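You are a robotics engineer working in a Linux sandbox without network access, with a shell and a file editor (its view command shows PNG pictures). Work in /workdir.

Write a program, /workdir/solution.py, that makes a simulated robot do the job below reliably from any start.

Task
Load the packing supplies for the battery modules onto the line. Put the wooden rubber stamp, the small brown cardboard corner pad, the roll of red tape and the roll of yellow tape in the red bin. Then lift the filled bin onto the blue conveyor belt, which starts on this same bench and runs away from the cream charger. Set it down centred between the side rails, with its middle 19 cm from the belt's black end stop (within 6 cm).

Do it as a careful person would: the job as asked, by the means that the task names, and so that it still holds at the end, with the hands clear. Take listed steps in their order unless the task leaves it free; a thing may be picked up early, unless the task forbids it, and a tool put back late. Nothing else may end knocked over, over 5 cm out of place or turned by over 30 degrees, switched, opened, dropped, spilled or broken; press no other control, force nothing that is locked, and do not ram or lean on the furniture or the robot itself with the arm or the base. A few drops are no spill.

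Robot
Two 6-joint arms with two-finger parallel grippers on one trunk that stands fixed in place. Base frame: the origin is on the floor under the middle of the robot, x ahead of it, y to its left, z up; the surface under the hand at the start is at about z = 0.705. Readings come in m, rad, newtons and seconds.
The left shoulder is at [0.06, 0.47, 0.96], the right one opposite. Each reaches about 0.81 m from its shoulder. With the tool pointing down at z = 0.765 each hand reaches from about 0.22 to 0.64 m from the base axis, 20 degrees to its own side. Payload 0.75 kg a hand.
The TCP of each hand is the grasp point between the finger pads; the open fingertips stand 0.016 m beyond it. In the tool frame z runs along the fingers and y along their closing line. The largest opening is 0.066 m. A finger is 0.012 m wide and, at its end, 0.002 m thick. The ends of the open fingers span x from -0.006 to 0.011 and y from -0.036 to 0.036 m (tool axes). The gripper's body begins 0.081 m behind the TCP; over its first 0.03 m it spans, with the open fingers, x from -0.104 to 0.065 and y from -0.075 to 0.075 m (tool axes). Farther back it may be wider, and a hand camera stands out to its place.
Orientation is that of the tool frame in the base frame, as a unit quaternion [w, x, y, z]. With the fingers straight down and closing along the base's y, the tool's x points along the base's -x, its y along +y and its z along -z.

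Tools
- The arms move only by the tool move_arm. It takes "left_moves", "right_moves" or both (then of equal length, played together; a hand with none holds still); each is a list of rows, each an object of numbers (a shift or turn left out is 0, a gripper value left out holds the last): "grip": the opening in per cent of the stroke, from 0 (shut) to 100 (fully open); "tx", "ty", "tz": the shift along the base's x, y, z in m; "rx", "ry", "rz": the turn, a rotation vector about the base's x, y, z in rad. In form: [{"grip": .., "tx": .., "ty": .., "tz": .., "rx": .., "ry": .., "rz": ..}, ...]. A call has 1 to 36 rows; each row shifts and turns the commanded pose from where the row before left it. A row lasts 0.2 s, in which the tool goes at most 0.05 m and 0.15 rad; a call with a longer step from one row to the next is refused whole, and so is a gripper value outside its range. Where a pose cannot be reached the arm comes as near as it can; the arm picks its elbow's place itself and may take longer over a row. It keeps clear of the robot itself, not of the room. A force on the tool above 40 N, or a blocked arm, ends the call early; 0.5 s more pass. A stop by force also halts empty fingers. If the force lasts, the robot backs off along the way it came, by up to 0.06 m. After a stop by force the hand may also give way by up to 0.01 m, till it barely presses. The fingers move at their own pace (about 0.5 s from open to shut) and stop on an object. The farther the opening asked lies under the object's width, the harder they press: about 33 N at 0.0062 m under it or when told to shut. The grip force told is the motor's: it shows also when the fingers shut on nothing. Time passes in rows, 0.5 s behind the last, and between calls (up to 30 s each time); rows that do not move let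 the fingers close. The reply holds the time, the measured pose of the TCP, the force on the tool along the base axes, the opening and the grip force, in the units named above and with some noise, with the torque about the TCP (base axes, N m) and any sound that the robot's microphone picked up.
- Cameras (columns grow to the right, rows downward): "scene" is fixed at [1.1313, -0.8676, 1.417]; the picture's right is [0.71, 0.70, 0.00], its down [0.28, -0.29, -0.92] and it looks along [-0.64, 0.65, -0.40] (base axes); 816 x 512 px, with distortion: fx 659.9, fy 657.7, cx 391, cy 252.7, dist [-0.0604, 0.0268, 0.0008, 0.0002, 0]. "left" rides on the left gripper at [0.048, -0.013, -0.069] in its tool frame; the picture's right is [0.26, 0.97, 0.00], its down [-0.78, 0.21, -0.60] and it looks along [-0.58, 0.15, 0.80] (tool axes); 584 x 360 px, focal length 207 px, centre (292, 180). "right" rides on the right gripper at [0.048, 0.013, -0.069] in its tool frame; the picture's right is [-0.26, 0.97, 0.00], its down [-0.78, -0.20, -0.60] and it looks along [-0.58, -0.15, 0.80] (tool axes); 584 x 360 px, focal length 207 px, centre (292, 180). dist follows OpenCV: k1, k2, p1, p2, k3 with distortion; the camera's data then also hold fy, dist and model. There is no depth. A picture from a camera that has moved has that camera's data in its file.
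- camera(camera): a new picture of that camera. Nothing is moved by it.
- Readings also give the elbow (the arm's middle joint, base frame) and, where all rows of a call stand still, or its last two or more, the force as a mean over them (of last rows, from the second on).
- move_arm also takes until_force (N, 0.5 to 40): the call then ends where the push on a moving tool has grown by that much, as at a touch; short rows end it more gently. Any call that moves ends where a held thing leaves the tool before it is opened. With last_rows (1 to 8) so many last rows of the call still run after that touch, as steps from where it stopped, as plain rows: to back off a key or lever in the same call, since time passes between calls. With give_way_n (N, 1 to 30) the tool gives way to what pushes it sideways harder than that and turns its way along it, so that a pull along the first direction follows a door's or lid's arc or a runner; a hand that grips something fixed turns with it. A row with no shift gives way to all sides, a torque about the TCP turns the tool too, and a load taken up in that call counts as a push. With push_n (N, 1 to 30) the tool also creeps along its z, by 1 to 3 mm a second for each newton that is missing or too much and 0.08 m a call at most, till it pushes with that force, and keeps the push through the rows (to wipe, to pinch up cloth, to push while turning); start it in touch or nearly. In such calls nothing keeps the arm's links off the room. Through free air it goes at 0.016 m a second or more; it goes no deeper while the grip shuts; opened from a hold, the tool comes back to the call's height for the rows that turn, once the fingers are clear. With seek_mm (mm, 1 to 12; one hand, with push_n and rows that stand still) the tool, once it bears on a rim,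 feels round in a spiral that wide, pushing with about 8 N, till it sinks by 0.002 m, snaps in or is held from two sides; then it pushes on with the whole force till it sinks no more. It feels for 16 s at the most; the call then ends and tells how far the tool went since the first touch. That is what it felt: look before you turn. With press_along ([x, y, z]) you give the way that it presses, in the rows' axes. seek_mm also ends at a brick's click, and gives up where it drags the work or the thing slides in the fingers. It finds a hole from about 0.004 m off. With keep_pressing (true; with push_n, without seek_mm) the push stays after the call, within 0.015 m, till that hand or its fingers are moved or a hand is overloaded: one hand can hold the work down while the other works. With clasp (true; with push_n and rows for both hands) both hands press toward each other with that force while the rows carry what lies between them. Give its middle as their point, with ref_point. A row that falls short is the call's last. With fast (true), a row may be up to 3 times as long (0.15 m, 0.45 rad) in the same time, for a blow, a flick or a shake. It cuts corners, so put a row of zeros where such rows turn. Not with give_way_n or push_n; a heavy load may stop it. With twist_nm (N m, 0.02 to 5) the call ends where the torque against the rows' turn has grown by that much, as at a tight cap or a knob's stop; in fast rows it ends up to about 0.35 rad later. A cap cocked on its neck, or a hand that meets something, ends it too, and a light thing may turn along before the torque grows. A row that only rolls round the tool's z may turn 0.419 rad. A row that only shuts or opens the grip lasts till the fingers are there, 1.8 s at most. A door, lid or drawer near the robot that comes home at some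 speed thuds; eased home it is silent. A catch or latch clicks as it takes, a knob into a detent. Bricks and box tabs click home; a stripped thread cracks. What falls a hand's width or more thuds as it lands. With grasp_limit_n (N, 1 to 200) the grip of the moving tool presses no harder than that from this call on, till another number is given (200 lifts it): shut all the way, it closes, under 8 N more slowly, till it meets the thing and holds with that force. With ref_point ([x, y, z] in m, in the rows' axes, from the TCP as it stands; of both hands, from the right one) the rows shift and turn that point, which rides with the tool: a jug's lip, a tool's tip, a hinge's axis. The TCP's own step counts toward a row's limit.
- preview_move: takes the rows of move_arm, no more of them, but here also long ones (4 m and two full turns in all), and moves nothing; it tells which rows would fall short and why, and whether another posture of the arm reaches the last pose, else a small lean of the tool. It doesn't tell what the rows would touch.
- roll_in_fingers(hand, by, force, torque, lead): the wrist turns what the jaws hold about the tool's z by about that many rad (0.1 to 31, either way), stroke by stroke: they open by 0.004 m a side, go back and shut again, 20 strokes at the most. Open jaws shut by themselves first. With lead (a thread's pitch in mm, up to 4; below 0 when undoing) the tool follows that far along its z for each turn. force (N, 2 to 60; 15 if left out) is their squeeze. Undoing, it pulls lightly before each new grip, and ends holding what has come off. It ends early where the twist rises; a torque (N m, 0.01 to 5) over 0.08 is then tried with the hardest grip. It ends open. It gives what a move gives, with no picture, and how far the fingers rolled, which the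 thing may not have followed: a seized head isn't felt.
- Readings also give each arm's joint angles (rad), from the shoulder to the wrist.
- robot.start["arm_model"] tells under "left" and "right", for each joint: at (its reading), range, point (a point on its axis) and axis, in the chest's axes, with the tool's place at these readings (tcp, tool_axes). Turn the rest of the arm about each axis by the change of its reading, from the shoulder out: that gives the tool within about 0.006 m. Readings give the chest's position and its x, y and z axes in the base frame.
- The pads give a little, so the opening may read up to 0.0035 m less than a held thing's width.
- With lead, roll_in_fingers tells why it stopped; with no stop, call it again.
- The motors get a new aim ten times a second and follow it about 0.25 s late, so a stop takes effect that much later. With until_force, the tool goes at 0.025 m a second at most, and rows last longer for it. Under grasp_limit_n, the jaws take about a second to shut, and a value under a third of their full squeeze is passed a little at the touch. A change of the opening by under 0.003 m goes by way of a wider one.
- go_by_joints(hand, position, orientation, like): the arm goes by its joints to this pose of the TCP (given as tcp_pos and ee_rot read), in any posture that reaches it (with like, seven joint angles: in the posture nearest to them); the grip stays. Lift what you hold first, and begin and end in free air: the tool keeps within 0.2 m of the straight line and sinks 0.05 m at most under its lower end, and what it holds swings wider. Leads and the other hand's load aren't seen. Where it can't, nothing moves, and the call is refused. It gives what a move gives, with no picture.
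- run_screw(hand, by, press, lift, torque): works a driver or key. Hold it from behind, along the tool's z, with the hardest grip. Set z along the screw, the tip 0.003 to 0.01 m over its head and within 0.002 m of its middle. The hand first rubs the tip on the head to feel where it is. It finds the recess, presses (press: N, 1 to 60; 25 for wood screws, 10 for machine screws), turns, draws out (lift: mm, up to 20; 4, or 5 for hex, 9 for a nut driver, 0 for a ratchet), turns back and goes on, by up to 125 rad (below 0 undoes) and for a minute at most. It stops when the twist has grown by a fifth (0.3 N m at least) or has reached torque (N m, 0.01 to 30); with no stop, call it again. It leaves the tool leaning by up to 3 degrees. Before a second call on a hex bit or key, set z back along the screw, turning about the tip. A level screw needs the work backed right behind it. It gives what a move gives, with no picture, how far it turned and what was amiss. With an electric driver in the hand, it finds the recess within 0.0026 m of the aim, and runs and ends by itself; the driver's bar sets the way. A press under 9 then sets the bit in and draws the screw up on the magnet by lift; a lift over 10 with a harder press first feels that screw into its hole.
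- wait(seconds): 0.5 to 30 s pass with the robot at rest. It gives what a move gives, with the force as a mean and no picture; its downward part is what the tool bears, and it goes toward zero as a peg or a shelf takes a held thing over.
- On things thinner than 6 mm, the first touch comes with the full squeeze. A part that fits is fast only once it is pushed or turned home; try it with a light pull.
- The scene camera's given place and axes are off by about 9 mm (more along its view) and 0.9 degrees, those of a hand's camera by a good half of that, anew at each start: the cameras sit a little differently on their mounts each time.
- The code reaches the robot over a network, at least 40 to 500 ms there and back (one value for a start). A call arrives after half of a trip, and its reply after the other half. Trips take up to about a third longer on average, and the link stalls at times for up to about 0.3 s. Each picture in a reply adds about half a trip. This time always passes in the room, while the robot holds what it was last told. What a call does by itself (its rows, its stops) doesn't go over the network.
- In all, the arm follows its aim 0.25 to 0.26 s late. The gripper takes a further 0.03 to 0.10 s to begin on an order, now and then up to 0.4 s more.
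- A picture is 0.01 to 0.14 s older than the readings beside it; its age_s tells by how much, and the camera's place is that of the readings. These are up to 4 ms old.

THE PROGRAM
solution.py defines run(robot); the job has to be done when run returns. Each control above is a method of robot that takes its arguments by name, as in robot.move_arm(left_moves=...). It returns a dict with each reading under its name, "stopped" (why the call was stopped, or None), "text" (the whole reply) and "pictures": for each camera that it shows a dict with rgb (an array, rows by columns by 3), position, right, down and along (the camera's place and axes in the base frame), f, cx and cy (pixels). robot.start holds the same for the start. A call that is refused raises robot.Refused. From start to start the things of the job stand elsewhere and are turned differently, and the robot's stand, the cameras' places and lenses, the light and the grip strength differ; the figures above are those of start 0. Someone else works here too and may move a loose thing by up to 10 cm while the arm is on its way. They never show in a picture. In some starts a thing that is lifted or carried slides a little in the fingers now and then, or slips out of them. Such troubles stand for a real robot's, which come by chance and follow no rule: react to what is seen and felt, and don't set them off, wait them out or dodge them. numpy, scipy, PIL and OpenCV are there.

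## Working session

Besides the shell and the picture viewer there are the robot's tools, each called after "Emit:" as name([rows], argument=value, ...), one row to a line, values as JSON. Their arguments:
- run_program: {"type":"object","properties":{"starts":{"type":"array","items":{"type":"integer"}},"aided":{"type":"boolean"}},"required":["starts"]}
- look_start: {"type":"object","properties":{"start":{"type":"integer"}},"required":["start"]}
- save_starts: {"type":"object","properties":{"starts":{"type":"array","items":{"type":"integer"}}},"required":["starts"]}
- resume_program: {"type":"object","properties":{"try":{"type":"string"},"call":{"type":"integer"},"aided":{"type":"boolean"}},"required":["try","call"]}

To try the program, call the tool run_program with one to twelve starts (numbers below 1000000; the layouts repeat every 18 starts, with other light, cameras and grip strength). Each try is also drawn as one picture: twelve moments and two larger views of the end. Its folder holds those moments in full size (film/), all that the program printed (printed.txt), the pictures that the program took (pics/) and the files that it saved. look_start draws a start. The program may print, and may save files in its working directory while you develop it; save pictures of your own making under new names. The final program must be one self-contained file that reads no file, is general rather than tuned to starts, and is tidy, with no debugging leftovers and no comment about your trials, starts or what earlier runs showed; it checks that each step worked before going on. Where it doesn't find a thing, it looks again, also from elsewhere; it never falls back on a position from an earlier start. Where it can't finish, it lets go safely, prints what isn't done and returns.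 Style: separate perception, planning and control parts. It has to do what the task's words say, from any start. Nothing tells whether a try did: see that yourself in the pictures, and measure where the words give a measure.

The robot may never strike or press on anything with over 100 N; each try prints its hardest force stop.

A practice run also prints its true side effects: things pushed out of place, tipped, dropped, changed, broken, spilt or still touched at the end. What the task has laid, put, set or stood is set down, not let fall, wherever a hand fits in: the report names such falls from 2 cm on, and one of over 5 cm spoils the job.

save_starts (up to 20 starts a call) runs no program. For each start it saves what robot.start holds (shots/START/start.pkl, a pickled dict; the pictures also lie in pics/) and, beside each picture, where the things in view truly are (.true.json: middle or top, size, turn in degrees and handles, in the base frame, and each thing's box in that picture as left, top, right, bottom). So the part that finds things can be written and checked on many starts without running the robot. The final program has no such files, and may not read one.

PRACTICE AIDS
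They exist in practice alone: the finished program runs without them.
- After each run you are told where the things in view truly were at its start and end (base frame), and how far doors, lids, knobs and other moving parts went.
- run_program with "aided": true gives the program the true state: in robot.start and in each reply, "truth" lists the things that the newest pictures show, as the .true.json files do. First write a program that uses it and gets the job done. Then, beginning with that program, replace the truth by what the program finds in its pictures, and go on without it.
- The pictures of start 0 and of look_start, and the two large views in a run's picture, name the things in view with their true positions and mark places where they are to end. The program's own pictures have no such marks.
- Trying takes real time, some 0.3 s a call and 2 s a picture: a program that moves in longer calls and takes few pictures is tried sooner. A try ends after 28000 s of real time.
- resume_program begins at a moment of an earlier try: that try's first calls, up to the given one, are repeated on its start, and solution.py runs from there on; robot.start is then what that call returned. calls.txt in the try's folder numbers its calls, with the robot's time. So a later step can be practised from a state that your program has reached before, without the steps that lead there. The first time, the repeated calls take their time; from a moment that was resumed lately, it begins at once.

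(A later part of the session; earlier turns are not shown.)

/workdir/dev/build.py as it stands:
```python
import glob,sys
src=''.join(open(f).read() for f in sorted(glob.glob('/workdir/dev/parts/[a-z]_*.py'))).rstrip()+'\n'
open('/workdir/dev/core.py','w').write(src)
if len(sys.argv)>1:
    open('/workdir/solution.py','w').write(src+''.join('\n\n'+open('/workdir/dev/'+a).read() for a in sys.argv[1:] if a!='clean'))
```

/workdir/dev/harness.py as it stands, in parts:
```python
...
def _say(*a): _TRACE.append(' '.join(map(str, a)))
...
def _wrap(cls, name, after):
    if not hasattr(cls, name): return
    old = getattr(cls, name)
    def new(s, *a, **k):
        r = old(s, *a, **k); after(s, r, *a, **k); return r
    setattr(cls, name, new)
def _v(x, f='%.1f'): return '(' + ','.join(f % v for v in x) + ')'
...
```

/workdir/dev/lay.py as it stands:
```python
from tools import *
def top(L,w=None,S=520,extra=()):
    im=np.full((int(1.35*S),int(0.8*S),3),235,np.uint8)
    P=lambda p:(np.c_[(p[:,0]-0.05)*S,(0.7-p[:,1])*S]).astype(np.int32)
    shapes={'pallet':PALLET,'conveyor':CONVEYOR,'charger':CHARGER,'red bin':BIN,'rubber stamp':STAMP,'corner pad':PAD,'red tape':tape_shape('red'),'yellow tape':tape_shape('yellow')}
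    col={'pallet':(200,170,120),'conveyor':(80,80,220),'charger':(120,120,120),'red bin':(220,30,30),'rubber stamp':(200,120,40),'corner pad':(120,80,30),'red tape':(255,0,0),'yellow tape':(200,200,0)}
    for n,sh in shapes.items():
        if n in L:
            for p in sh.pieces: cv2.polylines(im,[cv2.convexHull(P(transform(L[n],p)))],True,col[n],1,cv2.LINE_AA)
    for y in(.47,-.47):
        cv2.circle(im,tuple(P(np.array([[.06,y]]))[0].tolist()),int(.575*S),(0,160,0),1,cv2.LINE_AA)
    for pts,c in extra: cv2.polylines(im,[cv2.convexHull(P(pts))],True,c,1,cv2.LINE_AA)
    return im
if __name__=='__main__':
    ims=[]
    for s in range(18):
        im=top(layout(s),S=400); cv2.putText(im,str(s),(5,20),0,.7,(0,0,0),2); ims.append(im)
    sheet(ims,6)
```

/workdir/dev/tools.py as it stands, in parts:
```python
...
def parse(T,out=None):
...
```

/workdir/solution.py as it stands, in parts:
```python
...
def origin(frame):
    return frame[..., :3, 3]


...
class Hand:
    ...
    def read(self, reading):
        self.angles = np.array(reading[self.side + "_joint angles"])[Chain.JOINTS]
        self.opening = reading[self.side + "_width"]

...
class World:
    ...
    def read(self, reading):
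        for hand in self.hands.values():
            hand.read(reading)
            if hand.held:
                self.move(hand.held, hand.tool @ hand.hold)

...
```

```bash
cd /workdir/dev; cat parts/e_control* parts/f_job*; cat harness.py
```

```text
# ======================================================================================
# Control
# ======================================================================================

class Setback(Exception):
    """A step did not work. The job goes on from what is seen and felt then."""


class Driver:
    """Brings the grippers to true poses in spite of the joints' friction, and feeds readings and pictures to the world."""
    ROW_KEYS = "rx", "ry", "rz", "tx", "ty", "tz"
    SLIDING_PUSH = 3.0

    def __init__(self, robot, world):
        self.robot, self.world, self.reading = robot, world, robot.start
        self.senses = {hand: np.ones(6) for hand in world.hands.values()}
        self.halted = set()

    def picture(self, name):
        return self.robot.camera(camera=name)["pictures"][name]

    def look(self, hand, focus=None):
        self.world.digest(self.picture(hand.side), hand, focus)

    def overlook(self, focus=None):
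        self.world.digest(self.picture("scene"), self.world.scene, focus)

    def measure_carried_bin(self, hand):
        self.world.digest_carried_bin(self.picture("scene"), hand)

    def play(self, hand, rows, **options):
        for i in range(0, len(rows), 36):
            try:
                self.reading = self.robot.move_arm(**{hand.side + "_moves": rows[i:i + 36]}, **options)
            except self.robot.Refused as refusal:
                raise Setback(f"a move was refused ({refusal})") from refusal
            self.world.read(self.reading)
            if self.reading["stopped"]:
                self.halted.add(hand)
                raise Setback(f"the {hand.side} arm was {self.reading['stopped']}")

    def grip(self, hand, opening):
        self.play(hand, [{"grip": min(100.0, 100 * opening / FULL_OPENING)}])

    def follow(self, hand, way, **options):
        """Run through the true tool poses, leading each joint by its lag. After a stop the command has no lead."""
        senses, rows = self.senses[hand], []
        angles = farthest = hand.angles + hand.error
        aim = hand.chain.forward(hand.angles)[0] if hand in self.halted else self._aim(hand, angles, hand.tool)
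        self.halted.discard(hand)
        for goal in way:
            angles = hand.chain.inverse(goal, angles)
            senses[(angles - farthest) * senses < -0.0008] *= -1
            farthest = np.where((angles - farthest) * senses > 0, angles, farthest)
            last, aim = aim, self._aim(hand, angles, goal)
            twist = twist_between(last, aim)
            count = 1 + int(max(norm(twist[:3]) / 0.14, norm(twist[3:]) / 0.04))
            rows += [dict(zip(self.ROW_KEYS, (twist / count).tolist()))] * count
        self.play(hand, rows, **options)

    def _aim(self, hand, angles, tool):
        """The command under which the joints, coming the way they last went, rest at these true angles."""
        lever = norm((origin(tool) - hand.chain.shoulder)[:2])
        sag = np.array([0, 0.04 * lever, 0.009, 0, 0, 0])
        friction = 0.9 * np.array([0.003, 0.04 * lever, 0.011, 0.003, 0.005, 0.005])
        return hand.chain.forward(angles - hand.error - sag + friction * self.senses[hand])[0]

    def travel(self, hand, goal):
        self.follow(hand, way_over(self.world, hand, goal))

    def approach(self, hand, goal, tolerance=np.inf):
        """Go slowly and straight to the goal, then correct what is left till it is within the tolerance."""
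        goal = within_reach(hand, goal[None])[0]
        self.follow(hand, straight_way(hand, goal, 0.008))
        for _ in range(3):
            if mismatch(hand.tool, goal) > tolerance:
                self.follow(hand, [goal])

    def descend(self, hand, goal):
        """Come down to a pose at or near touch, without pushing on against anything that is in the way."""
        self.approach(hand, goal)
        if 0.002 < mismatch(hand.tool, goal) < 0.008:
            self.follow(hand, [goal])

    def drag(self, hand, shift):
        """Bear down lightly on what lies under the fingertips, and take it along."""
        way = straight_way(hand, pose(shift) @ hand.tool, 0.008)
        self.follow(hand, [hand.tool] * 4 + list(way), push_n=self.SLIDING_PUSH, press_along=[0, 0, -1])

    def rise(self, hand, height):
        self.follow(hand, straight_way(hand, raised(hand.tool, height), 0.01))


# ======================================================================================
# The job
# ======================================================================================

# Tool settings from which each hand's camera overlooks its side of the bench, and at which an idle hand is out of the way.
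LOOKOUTS = {"left": [(0.36, 0.16, 1.05, -20 * DEG, 0, 0), (0.5, 0.38, 1.03, -90 * DEG, 0, 0), (0.38, 0.44, 1.03, 0, 0, 0)],
            "right": [(0.33, -0.2, 1.03, 0, 0, 0), (0.42, -0.2, 1.0, 90 * DEG, 0, 0), (0.42, -0.36, 0.98, 90 * DEG, 0, 0),
                      (0.34, -0.42, 0.98, 0, 0, 0)]}
PARKED = {"left": (0.38, 0.44, 1.03, 0, 0, 0), "right": (0.23, -0.51, 1.0, -60 * DEG, 0, 0)}
MOST_STEPS, MOST_SETBACKS = 90, 20
HIGH_LOOK, LOW_LOOK = 0.09, 0.035


class Unfinished(Exception):
    """The job cannot be finished."""


class Job:
    """Takes one step at a time, each chosen from the present state of the world."""

    def __init__(self, robot):
        self.start = robot.start
        self.world = World(robot.start)
        self.driver = Driver(robot, self.world)
        self.surveyed = False

    def do(self):
        setbacks, troubled = 0, False
        for _ in range(MOST_STEPS):
            try:
                if troubled:
                    self.recover()
                troubled = False
                if self.step():
                    return
            except Setback as setback:
                print(f"Setback: {setback}.")
                setbacks, troubled = setbacks + 1, True
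                if setbacks > MOST_SETBACKS:
                    raise Unfinished("too many steps did not work") from setback
        raise Unfinished("it took too many steps")

    def step(self):
        """Do the next thing that is to be done; tell whether the whole job is."""
        world = self.world
        busy = [hand for hand in world.hands.values() if hand.held]
        lost = [thing for thing in world.things if thing.missing]
        if not self.surveyed:
            self.survey()
        elif busy and busy[0].held is world.bin:
            self.carry_bin(busy[0])
        elif busy:
            self.put_down(busy[0])
        elif lost:
            self.search(lost[0])
        elif not bin_is_at_goal(world):
            self.take(world.bin, lambda: plan_bin_grip(world), BIN_GRIP_DEPTH)
        elif not world.bin_is_full:
            self.fetch()
        else:
            return self.confirm()
        return False

    def recover(self):
        """After a setback, write off what has left a hand and lift the empty hands clear."""
        for hand in self.world.hands.values():
            if hand.held and not hand.feels_load:
                thing = hand.held
                thing.missing = True
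                self.release(hand)
                self.driver.look(hand, thing)
            elif not hand.held and origin(hand.tool)[2] < 0.9:
                self.driver.rise(hand, 0.05)

    def give_up(self, reason):
        """Set down what is held, take the hands away and tell what is left to do."""
        world = self.world
        for _ in range(3):
            with suppress(Setback):
                self.recover()
                for hand in world.hands.values():
                    if hand.held:
                        self.put_back(hand)
                self.clear_way_for(None)
                break
        left = [f"the {item.name} is not in the bin" for item in world.supplies if item.missing or not world.is_in_bin(item)]
        print(f"Not finished, as {reason}: " + ", ".join(left + ["the filled bin is not in its place on the conveyor"]) + ".")

    # ---- Looking

    def survey(self):
        world, driver = self.world, self.driver
        shots = []
        for side, hand in world.hands.items():
            pictures = [self.start["pictures"][side]]
            shots.append((self.start, pictures[0], hand))
            for lookout in LOOKOUTS[side]:
                driver.travel(hand, tool_pose(lookout))
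                pictures.append(driver.picture(side))
                shots.append((driver.reading, pictures[-1], hand))
            hand.calibrate(pictures)
        self.clear_way_for(None)
        overview = driver.reading, driver.picture("scene"), world.scene
        for order in ([overview, *shots], [*shots, overview]):
            world.doubt()
            for reading, picture, camera in order:
                world.read(reading)
                world.digest(picture, camera)
        self.surveyed = True

    def search(self, thing):
        self.driver.overlook(thing)
        for hand, tool in viewpoints(self.world, thing):
            if not thing.missing:
                return
            self.clear_way_for(hand)
            self.driver.travel(hand, tool)
            self.driver.grip(hand, FULL_OPENING)
            self.driver.look(hand, thing)
        if thing.missing:
            raise Unfinished(f"the {thing.name} was not found")

    def inspect(self, hand, thing):
        self.driver.look(hand, thing)
        if not thing.seen:
            thing.refute()
            raise Setback(f"the {thing.name} is not where it was")

    def confirm(self):
        self.clear_way_for(None)
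        self.driver.look(self.world.hands["left"], self.world.bin)
        self.driver.overlook(self.world.bin)
        return self.world.bin_is_full and bin_is_at_goal(self.world) and not any(thing.missing for thing in self.world.things)

    # ---- Taking

    def clear_way_for(self, hand):
        for other in self.world.hands.values():
            parked = tool_pose(PARKED[other.side])
            if other is not hand and mismatch(other.tool, parked) > 0.04:
                self.driver.travel(other, parked)

    def fetch(self):
        """Go for the first supply that can be had. The pad is slid into the open if the fingers do not fit round it."""
        for item in self.world.supplies:
            if not self.world.is_in_bin(item):
                transfer = Transfer(self.world, item)
                cost = transfer.pick().cost
                if item.shape is PAD and transfer.slide().cost < (np.inf if item.wedged else cost):
                    return self.slide(item, transfer.slide)
                if np.isfinite(cost):
                    return self.take(item, transfer.pick)
        raise Unfinished("no hand can get at what is left")

    def reach(self, thing, choose, opening, standing_out=0.0):
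        """Bring a hand close over the thing as choose() advises, which is asked anew after each look from above."""
        driver, shape, looked = self.driver, thing.shape, None
        for _ in range(5):
            plan = choose()
            if not np.isfinite(plan.cost):
                raise Setback(f"no hand can get at the {thing.name}")
            hand = plan.hand
            above = within_reach(hand, raised(thing.frame @ plan.grip, standing_out + HIGH_LOOK)[None])[0]
            if hand is looked and mismatch(hand.tool, above) < 0.025:
                break
            self.clear_way_for(hand)
            driver.travel(hand, above)
            driver.grip(hand, opening)
            self.inspect(hand, thing)
            looked = hand
            if thing.shape is not shape:
                raise Setback(f"the {thing.name} lies in another way")
        else:
            raise Setback(f"the {thing.name} does not stay in one place")
        driver.approach(hand, raised(thing.frame @ plan.grip, standing_out + LOW_LOOK), 0.004)
        planned = thing.frame
        self.inspect(hand, thing)
        if mismatch(planned, thing.frame) > 0.015:
            raise Setback(f"the {thing.name} has moved")
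        return plan

    def take(self, thing, choose, standing_out=0.0):
        driver = self.driver
        hand, grip, *_ = self.reach(thing, choose, thing.shape.handle.opening, standing_out)
        thing.wedged = True
        driver.approach(hand, raised(thing.frame @ grip, standing_out + 0.022), 0.0015)
        driver.descend(hand, thing.frame @ grip)
        if mismatch(hand.tool, thing.frame @ grip) > 0.009:
            raise Setback(f"the hand did not get down to the {thing.name}")
        thing.wedged = False
        driver.grip(hand, 0)
        self.world.take(hand, thing)
        self.check_hold(hand)
        thing.refuted.clear()
        driver.rise(hand, 0.02)
        self.check_hold(hand)

    def slide(self, item, choose):
        hand, press, _, shift = self.reach(item, choose, 0.0)
        self.driver.approach(hand, raised(item.frame @ press, 0.005), 0.003)
        item.wedged = False
        self.driver.drag(hand, shift)
        self.world.move(item, pose(shift) @ item.frame)
        self.driver.rise(hand, HIGH_LOOK)
        self.inspect(hand, item)

    def check_hold(self, hand):
        if not hand.feels_load:
            raise Setback(f"the {hand.held.name} is not in the hand")

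    # ---- Setting down

    def put_down(self, hand):
        world, driver, item = self.world, self.driver, hand.held
        transfer = Transfer(world, item)
        for attempt in range(5):
            rest, cost = transfer.place(hand)
            if not np.isfinite(cost):
                self.put_back(hand)
                raise Setback(f"there is no place to put the {item.name}")
            in_bin = footprint_distance(np.vstack(world.bin.pieces()), origin(rest)) < 0
            above = within_reach(hand, raised(rest @ inv(hand.hold), BIN_HEIGHT + TRAVEL_GAP if in_bin else 0.05)[None])[0]
            if attempt and mismatch(hand.tool, above) < 0.02 and not world.bin.missing:
                break
            driver.travel(hand, above)
            self.check_hold(hand)
            driver.overlook(world.bin)
            driver.look(hand)
        else:
            self.put_back(hand)
            raise Setback(f"the place for the {item.name} does not stay put")
        self.set_down(hand, rest)
        self.inspect(hand, item)

    def carry_bin(self, hand):
        """Carry the bin low and level, measuring again and again how it hangs in the hand."""
        world, driver = self.world, self.driver
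        driver.measure_carried_bin(hand)
        _, way, cost = plan_carry(world, hand, inv(hand.hold)[None], 0)
        if not np.isfinite(cost):
            self.put_back(hand)
            raise Setback("there is no way for the bin as it is held")
        aloft = way[:np.flatnonzero(way[:, 2, 3] > way[:, 2, 3].max() - 1e-6)[-1] + 1]
        for stretch in np.array_split(aloft, 1 + len(aloft) // 12):
            driver.follow(hand, stretch @ inv(hand.hold))
            self.check_hold(hand)
            driver.measure_carried_bin(hand)
        driver.look(hand)
        driver.approach(hand, raised(way[-1], 0.02) @ inv(hand.hold), 0.004)
        driver.measure_carried_bin(hand)
        self.set_down(hand, min(bin_goals(world), key=lambda goal: mismatch(goal, way[-1])))
        driver.overlook(world.bin)
        driver.look(hand, world.bin)

    def put_back(self, hand):
        self.driver.travel(hand, raised(hand.taken_from, 0.03) @ inv(hand.hold))
        self.set_down(hand, hand.taken_from)

    def set_down(self, hand, rest):
        """Lower the held thing till it stands, and let go. A stop just short of the place means that it stands already."""
        goal = rest @ inv(hand.hold)
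        try:
            self.driver.approach(hand, raised(goal, 0.015), 0.003)
            self.driver.descend(hand, raised(goal, -0.002))
        except Setback:
            if mismatch(hand.tool, goal) > 0.02:
                raise
        self.check_hold(hand)
        self.release(hand)

    def release(self, hand):
        self.driver.grip(hand, hand.held.shape.handle.opening)
        self.world.let_go(hand)
        self.driver.rise(hand, HIGH_LOOK)


def run(robot):
    job = Job(robot)
    try:
        job.do()
    except Unfinished as reason:
        job.give_up(reason)
import pickle as _pickle, time as _time
_LOG, _TRUE, _TRACE, _print = [], {}, [], print
def _say(*a): _TRACE.append(' '.join(map(str, a)))
def print(*a): _say('PRINT', *a); _print(*a)
def _parse(T, out):
    for t in T:
        n = t['name']
        if 'loading' in n: out['conveyor'] = pose((*t['top'][:2], BENCH_Z)); out['charger'] = pose((t['top'][0], t['top'][1] - 0.92, BENCH_Z))
        if 'centre' not in t or 'size' not in t: continue
        F = level_pose(np.r_[t['centre'][:2], t['foot_top_z'][0]], np.radians(t['yaw'] - (90 if 'pallet' in n else 0)))
        k = 'pallet' if 'pallet' in n else 'red bin' if 'bin' in n else 'rubber stamp' if 'stamp' in n else 'corner pad' if 'pad' in n else 'tape' if 'tape' in n else None
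        if k == 'tape': out.setdefault('tapes', []).append(F)
        elif k: out[k] = F
def _errors(w):
    o = []
    for t in w.things:
        F = _TRUE.get(t.name)
        if 'tape' in t.name and t.frame is not None and _TRUE.get('tapes'): F = min(_TRUE['tapes'], key=lambda F: norm(origin(F) - origin(t.frame)))
        nm = t.name.split()[0][:3] if 'tape' in t.name else t.name.split()[-1][:3]
        if t.frame is None or t.missing: o.append(nm + '?')
        elif F is not None and t.seen:
            e = twist_between(F, t.frame); k = t.shape.symmetry
            o.append('%s(%.0f,%.0f,%.0f;%.0f)' % (nm, *(e[3:] * 1e3), wrap(e[2] * k) / k / DEG * (k < 24)))
        elif t.seen: o.append(nm)
    return ' '.join(o)
class _Rob:
    def __init__(s, r): s.r = r; s.start = r.start; s.Refused = r.Refused; _parse(r.start.get('truth', []), _TRUE); _LOG.append(('start', {}, r.start))
    def __getattr__(s, n):
        def f(**k):
            r = getattr(s.r, n)(**k); _LOG.append((n, k, r))
            if r.get('truth'): _TRUE.pop('tapes', None); _parse(r['truth'], _TRUE)
            if r.get('stopped'): _say('   [%d] STOP' % (len(_LOG) - 1), r['text'].replace('\n', ' | ')[:700])
            for line in r['text'].split('\n'):
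                if 'sound' in line.lower() or 'heard' in line.lower(): _say('   [%d] %s' % (len(_LOG) - 1, line))
            return r
        return f
def _wrap(cls, name, after):
    if not hasattr(cls, name): return
    old = getattr(cls, name)
    def new(s, *a, **k):
        r = old(s, *a, **k); after(s, r, *a, **k); return r
    setattr(cls, name, new)
def _v(x, f='%.1f'): return '(' + ','.join(f % v for v in x) + ')'
_wrap(World, 'digest', lambda w, r, pic, cam, focus=None: _say('   [%d] look %s %s: %s' % (len(_LOG) - 1, getattr(cam, 'side', 'scene'), focus.name if focus else '', _errors(w))))
def _moved(tag):
    def f(d, r, hand, goal, *a, **k):
        e = twist_between(goal, hand.tool)
        _say('   [%d] %s %s %s err %s %s F %s' % (len(_LOG) - 1, tag, hand.side, _v(settings_of(hand, goal) / [1, 1, 1, DEG, DEG, DEG], '%.3g'), _v(e[3:] * 1e3), _v(e[:3] / DEG), _v(d.reading[hand.side + '_ft_force'], '%.0f')))
    return f
for _n in ('travel', 'approach', 'descend'): _wrap(Driver, _n, _moved(_n))
_wrap(Driver, 'grip', lambda d, r, hand, o: _say('   [%d] grip %s %.3f -> %.4f %.0f N' % (len(_LOG) - 1, hand.side, o, hand.opening, d.reading[hand.side + '_gripper_force'])))
def _wrap_plan(name):
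    old = globals()[name]
    def new(*a, **k):
        t0 = _time.time(); r = old(*a, **k)
        _say('  %s %.0fs' % (name, _time.time() - t0), (r.hand.side, '%.1f' % r.cost) if isinstance(r, Plan) else ''); return r
    globals()[name] = new
for _n in ('plan_bin_grip',): _wrap_plan(_n)
def _gap(tr, hand, T, F): return 1e3 * Room(tr.world, tr.item).clearance(T, gripper_shape(hand.sign, tr.item.shape.handle.opening).skin, F[2, 3])
_wrap(Transfer, 'pick', lambda tr, r: _say('  pick', tr.item.name, r.hand.side, 'cost %.1f gap %.0f' % (r.cost, _gap(tr, r.hand, tr.item.frame @ r.grip, tr.item.frame)), _v(origin(r.grip) * 1e3, '%.0f')))
_wrap(Transfer, 'place', lambda tr, r, hand: _say('  place', tr.item.name, hand.side, 'cost %.1f gap %.0f' % (r[1], _gap(tr, hand, r[0] @ inv(hand.hold), r[0])), _v(origin(r[0]), '%.3f')))
_wrap(World, 'digest_carried_bin', lambda w, r, pic, hand: _say('      bin in hand', r, 'tilt', _v(w.bin.frame[:2, 2] / DEG), 'z %.3f' % w.bin.frame[2, 3], 'grip', _v(origin(inv(hand.hold)) * 1e3, '%.0f')))
_run = run
def run(robot):
    t0 = _time.time()
    try: _run(_Rob(robot))
    finally:
        _pickle.dump(_LOG, open('log.pkl', 'wb')); open('trace.txt', 'w').write('\n'.join(_TRACE) + '\n'); _print('calls', len(_LOG), 'real %.0f s' % (_time.time() - t0), 'cpu %.0f' % _time.process_time())
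```

```bash
cd /workdir/dev; cat tools.py rp.py t12.py t4.py
```

```text
import pickle, json, time, sys, numpy as np, cv2
import core
from core import *
np.set_printoptions(suppress=True,precision=3,linewidth=180)
def load(s): return pickle.load(open(f'/workdir/shots/{s}/start.pkl','rb'))
def parse(T,out=None):
    out={} if out is None else out
    tapes=[]
    for t in T:
        n=t['name']
        if 'loading' in n: out['conveyor']=pose((*t['top'][:2],BENCH_Z)); out['charger']=pose((t['top'][0],t['top'][1]-0.92,BENCH_Z))
        if 'centre' not in t or 'size' not in t: continue
        F=level_pose(np.r_[t['centre'][:2],t['foot_top_z'][0]],np.radians(t['yaw']-(90 if 'pallet' in n else 0)))
        k='pallet' if 'pallet' in n else 'red bin' if 'bin' in n else 'rubber stamp' if 'stamp' in n else 'corner pad' if 'pad' in n else ('yellow tape' if F[2,3]>0.75 else 'red tape') if 'tape' in n else None
        if k: out[k]=F
    return out
def layout(s):
    out={}
    for c in('scene','left','right'): parse(json.load(open(f'/workdir/shots/{s%18}/pics/000_{c}.true.json'))['things'],out)
    if 'pallet' not in out: out['pallet']=pose((out['yellow tape'][0,3]+0.06,out['yellow tape'][1,3]+0.17,BENCH_Z))
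    if 'conveyor' not in out: out['conveyor']=pose((0.515,0.47,BENCH_Z)); out['charger']=pose((0.515,-0.45,BENCH_Z))
    return out
def errors(w,L,only=False):
    o=[]
    for t in w.things:
        if only and not t.seen: continue
        if t.frame is None or t.name not in L: o.append(t.name.split()[-1][:3]+' --'); continue
        e=twist_between(L[t.name],t.frame); k=t.shape.symmetry; y=wrap(e[2]*k)/k/DEG*(k<24)
        o.append('%s%s(%.0f,%.0f,%.0f;%.0f)'%(t.name.split()[0][:3] if 'tape' in t.name else t.name.split()[-1][:3],'?' if t.missing else '*' if t.seen else '',*(e[3:]*1e3),y))
    return ' '.join(o)
def draw(w,pic,cam,scale=1.5,robot=False):
    v=View(pic,cam); im=cv2.resize(pic['rgb'],None,fx=scale,fy=scale,interpolation=cv2.INTER_CUBIC)
    for t in w.placed()+(w._robot if robot else []):
        e=v.outline(t,w._screens())[0] if t.shape.cue or len(t.shape.marks) else None
        if e is None:
            P=transform(t.frame,t.shape.creases[:,0]); q=v.project(P); q=q[v.holds(q)]; ok=np.ones(len(q),int)*2
        elif len(e.points): q=e.pixels; ok=v.match(e,3)[1]
        else: continue
        for p,o in zip(q,ok): cv2.circle(im,tuple(np.round(((p+.5)*scale-.5)*8).astype(int)),9,[(255,0,255),(0,255,0),(0,200,255)][int(o)],-1,shift=3)
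    return im
def sheet(ims,cols,name='/workdir/dev/z.png'):
    h,w=max(i.shape[0] for i in ims),max(i.shape[1] for i in ims); ims=[np.pad(i,((0,h-i.shape[0]),(0,w-i.shape[1]),(0,0))) for i in ims]
    ims+=[0*ims[0]]*(-len(ims)%cols); cv2.imwrite(name,np.vstack([np.hstack(ims[i:i+cols]) for i in range(0,len(ims),cols)])[...,::-1])
"""replay a run with the code that it ran; snapshot the world after given calls"""
import pickle,sys,copy,numpy as np,cv2
from tools import sheet,layout
class Done(BaseException): pass
class Fake:
    class Refused(Exception): pass
    def __init__(s,log,stop): s.log=log; s.i=0; s.start=log[0][2]; s.stop=stop
    def __getattr__(s,n):
        def f(**k):
            s.i+=1
            if s.i>s.stop: raise Done()
            if s.log[s.i][0]!=n: print('DIVERGED at',s.i,n,s.log[s.i][0]); raise Done()
            return s.log[s.i][2]
        return f
def load(run,s,own=True):
    d=f'/workdir/runs/{int(run):03d}_start{s}/'; G={}
    exec(open(d+'solution.py').read() if own else open('/workdir/dev/core.py').read()+'\n'+open('/workdir/dev/harness.py').read(),G)
    G['_TRUE'].update(layout(s)); G['_print']=lambda *a:None
    return G,pickle.load(open(d+'log.pkl','rb'))
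def overlay(G,w,pic,cam,things=None,box=None,scale=3,wire=()):
    v=G['View'](pic,cam); im=cv2.resize(pic['rgb'],None,fx=scale,fy=scale,interpolation=cv2.INTER_CUBIC); allq=[]
    for t in things or w.placed():
        e=v.outline(t,w._screens())[0]
        if not len(e.points): continue
        ok=v.match(e,3)[1]; allq.append(e.pixels)
        for p,o in zip(e.pixels,ok): cv2.circle(im,tuple(np.round(((p+.5)*scale-.5)*8).astype(int)),10,[(255,0,255),(0,255,0)][int(o)],-1,shift=3)
    for t in wire:
        q=v.project(G['transform'](t.frame,t.shape.creases[:,0]))
        for p in q[v.holds(q)]: cv2.circle(im,tuple(np.round(((p+.5)*scale-.5)*8).astype(int)),8,(0,220,255),-1,shift=3)
    if box=='auto' and allq:
        q=np.vstack(allq); box=(*np.maximum(q.min(0)-25,0),*(q.max(0)+25))
    if box and box!='auto': x0,y0,x1,y1=(int(b*scale) for b in box); im=im[y0:y1,x0:x1]
    return im
def play(run,s,hooks,own=True):
    G,log=load(run,s,own); old=G['World'].digest
    def dig(w,pic,cam,focus=None):
        r=old(w,pic,cam,focus); i=len(G['_LOG'])-1
        if i in hooks: hooks[i](G,w,pic,cam)
        return r
    G['World'].digest=dig
    j=G['Job'](G['_Rob'](Fake(log,max(hooks))))
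    try: j.do()
    except Done: pass
    return G,j,log
from t4 import *
import core
V={'0':dict(PACKING),'1':dict(zip(PACKING,[(0.105,0.045),(0.035,-0.01),(-0.06,0.04),(-0.05,-0.035)])),'2':dict(zip(PACKING,[(0.105,-0.045),(0.035,0.01),(-0.05,0.04),(-0.06,-0.035)]))}
def sim2(s,flip):
    w=tw(s); w.bin.frame=w.bin.frame@level_pose((0,0,0),np.pi*flip); g=min(bin_goals(w),key=lambda g:abs(wrap(heading(g)-heading(w.bin.frame)))); w.move(w.bin,g); o=[]; tot=0
    for it in w.supplies:
        for leg in range(3):
            tr=Transfer(w,it); p=tr.pick()
            if it.shape is PAD and leg==0:
                q=tr.slide()
                if q.cost<p.cost: o.append('slide%s %.0f<%.0f'%((q.shift[:2]*100).round().astype(int),q.cost,p.cost)); it.frame=pose(q.shift)@it.frame; p=tr.pick()
            if not np.isfinite(p.cost): o.append('NOPLAN'); break
            room=Room(w,it); p.hand.hold=inv(p.grip); F=tr.place(p.hand)[0]; it.frame=F
            if w.is_in_bin(it):
                c=handling(p.hand,room,F,p.grip[None],it.shape.handle.opening)[0]+crowding(room.clearance(F,it.shape.skin,F[2,3])); tot+=c
                o.append('%s %.1f'%(((origin(F)-origin(w.bin.frame))*1e3).round().astype(int).tolist(),c)); break
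    print(s,'%+.0f'%(heading(g)/DEG),'%.1f'%tot,' '.join(o),flush=True)
for v in sys.argv[1].split(','):
    core.PACKING.update(V[v]); print('variant',v)
    for s in map(int,sys.argv[2:]):
        for f in(0,1): sim2(s,f)
from tools import *
from lay import top
def tw(s):
    st=load(s); L=layout(s); w=World(st)
    for t in w.things: t.frame=L[t.name].copy(); t.missing=False
    return w
def desc(w,h,T,room,op,floor):
    p=posture(h,T); e=settings_of(h,T)
    return '(%.2f,%.2f) yaw%4.0f lean%3.0f tilt%3.0f d%.3f bend%3.0f roll%3.0f spin%4.0f gap%3.0f'%(*e[:2],*(e[3:]/DEG),p[0],*(np.array(p[1:])/DEG),1e3*room.clearance(T,gripper_shape(h.sign,op).skin,floor))
def sim(s,flip=False):
    w=tw(s); w.bin.frame=w.bin.frame@level_pose((0,0,0),np.pi*flip); t0=time.time(); print('== layout',s)
    def carry():
        p=plan_bin_grip(w)
        if p.grip is None: print('  NO BIN PLAN'); return False
        g,fr,c=plan_carry(w,p.hand,p.grip[None],np.zeros(1)); room=Room(w,*w.riding_on(w.bin))
        gaps=room.clearance(fr,BIN.skin); k=abs(fr[:,2,3]-fr[:,2,3].max())<1e-6
        print('  bin %s %.1f'%(p.hand.side[0],p.cost),desc(w,p.hand,w.bin.frame@g,Room(w,w.bin),BIN.handle.opening,0),'| lift %.3f gap %.0f turn %.0f dmax %.3f'%(fr[:,2,3].max()-.771,gaps[k].min()*1e3,wrap(heading(fr[-1])-heading(fr[0]))/DEG,posture(p.hand,fr@g)[0].max()),origin(g).round(3).tolist())
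        w.move(w.bin,fr[-1]); return True
    carry()
    for it in w.supplies:
        for leg in range(3):
            tr=Transfer(w,it); p=tr.pick()
            if not np.isfinite(p.cost) and it.shape is PAD:
                t1=time.time(); q=tr.slide(); print('  SLIDE',q.hand and q.hand.side,q.cost,q.shift,'%.0fs'%(time.time()-t1))
                if q.hand: it.frame=pose(q.shift)@it.frame; p=tr.pick()
            if not np.isfinite(p.cost): print('  NO PLAN',it.name); break
            room=Room(w,it); op=it.shape.handle.opening; a=desc(w,p.hand,it.frame@p.grip,room,op,it.frame[2,3])
            p.hand.hold=inv(p.grip); F=tr.place(p.hand)[0]; it.frame=F
            print('  %-6s %s %4.1f'%(it.name[:6],p.hand.side[0],p.cost),a,'->',desc(w,p.hand,F@p.grip,room,op,F[2,3]),((origin(F)-origin(w.bin.frame))*1e3).round() if w.is_in_bin(it) else '')
            if w.is_in_bin(it): break
    im=top({t.name:t.frame for t in w.things},S=400)
    carry(); print('  %.0fs'%(time.time()-t0),flush=True); return im
if __name__=='__main__':
    for a in sys.argv[1:]: sim(int(a.rstrip('f')),a[-1]=='f')
```

```bash
cd /workdir/dev; export OMP_NUM_THREADS=1
python - <<'E'
s=open('harness.py').read()
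s=s.replace("_say('      bin in hand', r, 'tilt'","_say('      bin in hand', 'tilt'")
s=s.replace("_run = run\n","""_wrap(Transfer, 'slide', lambda tr, r: _say('  slide', tr.item.name, r.hand and r.hand.side, 'cost %.1f' % r.cost, r.shift))
_wrap(Driver, 'drag', lambda d, r, hand, shift: _say('   [%d] drag' % (len(_LOG) - 1), hand.side, _v(origin(hand.tool), '%.3f'), d.reading['text'].replace('\\n', ' | ')[:300]))
_run = run
""")
open('harness.py','w').write(s)
E
python build.py harness.py; python -c "import ast;ast.parse(open('/workdir/solution.py').read())"
```

```text
(no output)
```

Emit:
run_program(starts=[2,15,9], aided=true)

```text
start 2: the program ran to its end; ended at 582 s after 244 calls; force stops 0; side effects: none; picture: runs/010_start2/film.png
truly, at the start (base frame, m): rubber stamp middle [0.351, -0.116, 0.81], turned 168.0 degrees; reject bin top [0.439, 0.115, 0.775], turned 99.0 degrees; insulating tape middle [0.461, -0.13, 0.78], turned 90.0 degrees; insulating tape middle [0.302, -0.244, 0.714], turned -1.0 degrees; cardboard corner pad middle [0.409, -0.319, 0.714], turned 98.0 degrees; reject bin middle [0.439, 0.115, 0.831], turned 99.0 degrees; conveyor loading spot top [0.565, 0.47, 0.76], turned 90.0 degrees; small wooden pallet middle [0.521, 0.04, 0.738], turned 90.0 degrees
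truly, at the end (base frame, m): rubber stamp middle [0.605, 0.391, 0.803], turned -179.0 degrees; insulating tape middle [0.557, 0.551, 0.785], turned 176.0 degrees; insulating tape middle [0.535, 0.398, 0.773], turned -120.0 degrees; cardboard corner pad middle [0.584, 0.516, 0.773], turned 26.0 degrees; reject bin middle [0.569, 0.465, 0.82], turned 179.0 degrees
truly, parts that move: charger switch turns from -45 (shut) to 45 (open) degrees: -45 at the start, -45 to -45 on the way, -45 at the end; sprung contact pin slides from 0 (shut) to 3 (open) mm: -0 at the start, -0 to -0 on the way, -0 at the end
Setback: the red tape has moved.
Setback: the yellow tape is not where it was.
calls 245 real 1143 s cpu 178

start 15: the program ran to its end; ended at 546 s after 257 calls; force stops 0; side effects: none; picture: runs/010_start15/film.png
truly, at the start (base frame, m): rubber stamp middle [0.512, -0.131, 0.81], turned -135.0 degrees; reject bin top [0.588, 0.029, 0.775], turned 92.0 degrees; insulating tape middle [0.606, -0.13, 0.78], turned 90.0 degrees; insulating tape middle [0.401, -0.296, 0.714], turned -129.0 degrees; cardboard corner pad middle [0.676, -0.223, 0.714], turned -27.0 degrees; reject bin middle [0.588, 0.029, 0.831], turned 92.0 degrees; conveyor loading spot top [0.615, 0.47, 0.76], turned 90.0 degrees
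truly, at the end (base frame, m): rubber stamp middle [0.658, 0.386, 0.803], turned -89.0 degrees; insulating tape middle [0.651, 0.449, 0.773], turned 155.0 degrees; cardboard corner pad middle [0.631, 0.52, 0.773], turned 30.0 degrees; reject bin middle [0.621, 0.462, 0.82], turned -180.0 degrees; sprung contact pin middle [0.565, -0.37, 0.754], slid to -0.0 (shut 0.0, open 0.003)
truly, parts that move: charger switch turns from -45 (shut) to 45 (open) degrees: -45 at the start, -45 to -45 on the way, -45 at the end; sprung contact pin slides from 0 (shut) to 3 (open) mm: -0 at the start, -0 to -0 on the way, -0 at the end; kitchen scale tare button slides from 0 (shut) to 2 (open) mm: -0 at the start, -0 to -0 on the way, -0 at the end
calls 258 real 1036 s cpu 124

start 9: the program ran to its end; ended at 523 s after 234 calls; force stops 0; side effects: none; picture: runs/010_start9/film.png
truly, at the start (base frame, m): rubber stamp middle [0.34, -0.115, 0.81], turned 90.0 degrees; reject bin top [0.4, 0.08, 0.775], turned -180.0 degrees; insulating tape middle [0.43, -0.13, 0.78], turned 90.0 degrees; insulating tape middle [0.34, -0.22, 0.714], turned 90.0 degrees; cardboard corner pad middle [0.45, -0.23, 0.714], turned -180.0 degrees; reject bin middle [0.4, 0.08, 0.831], turned -180.0 degrees; conveyor loading spot top [0.565, 0.47, 0.76], turned 90.0 degrees; small wooden pallet middle [0.49, 0.04, 0.738], turned 90.0 degrees; sprung contact pin middle [0.515, -0.347, 0.754], slid to -0.0 (shut 0.0, open 0.003); sprung contact pin middle [0.515, -0.37, 0.754], slid to -0.0 (shut 0.0, open 0.003)
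truly, at the end (base frame, m): rubber stamp middle [0.597, 0.369, 0.803], turned 117.0 degrees; insulating tape middle [0.576, 0.431, 0.773], turned 123.0 degrees; cardboard corner pad middle [0.567, 0.499, 0.773], turned 29.0 degrees; reject bin middle [0.564, 0.456, 0.82], turned -1.0 degrees; sprung contact pin middle [0.515, -0.37, 0.754], slid to -0.0 (shut 0.0, open 0.003); sprung contact pin middle [0.515, -0.347, 0.754], slid to -0.0 (shut 0.0, open 0.003)
truly, parts that move: sprung contact pin slides from 0 (shut) to 3 (open) mm: -0 at the start, -0 to -0 on the way, -0 at the end; charger switch turns from -45 (shut) to 45 (open) degrees: -45 at the start, -45 to -45 on the way, -45 at the end
calls 235 real 1055 s cpu 167
```

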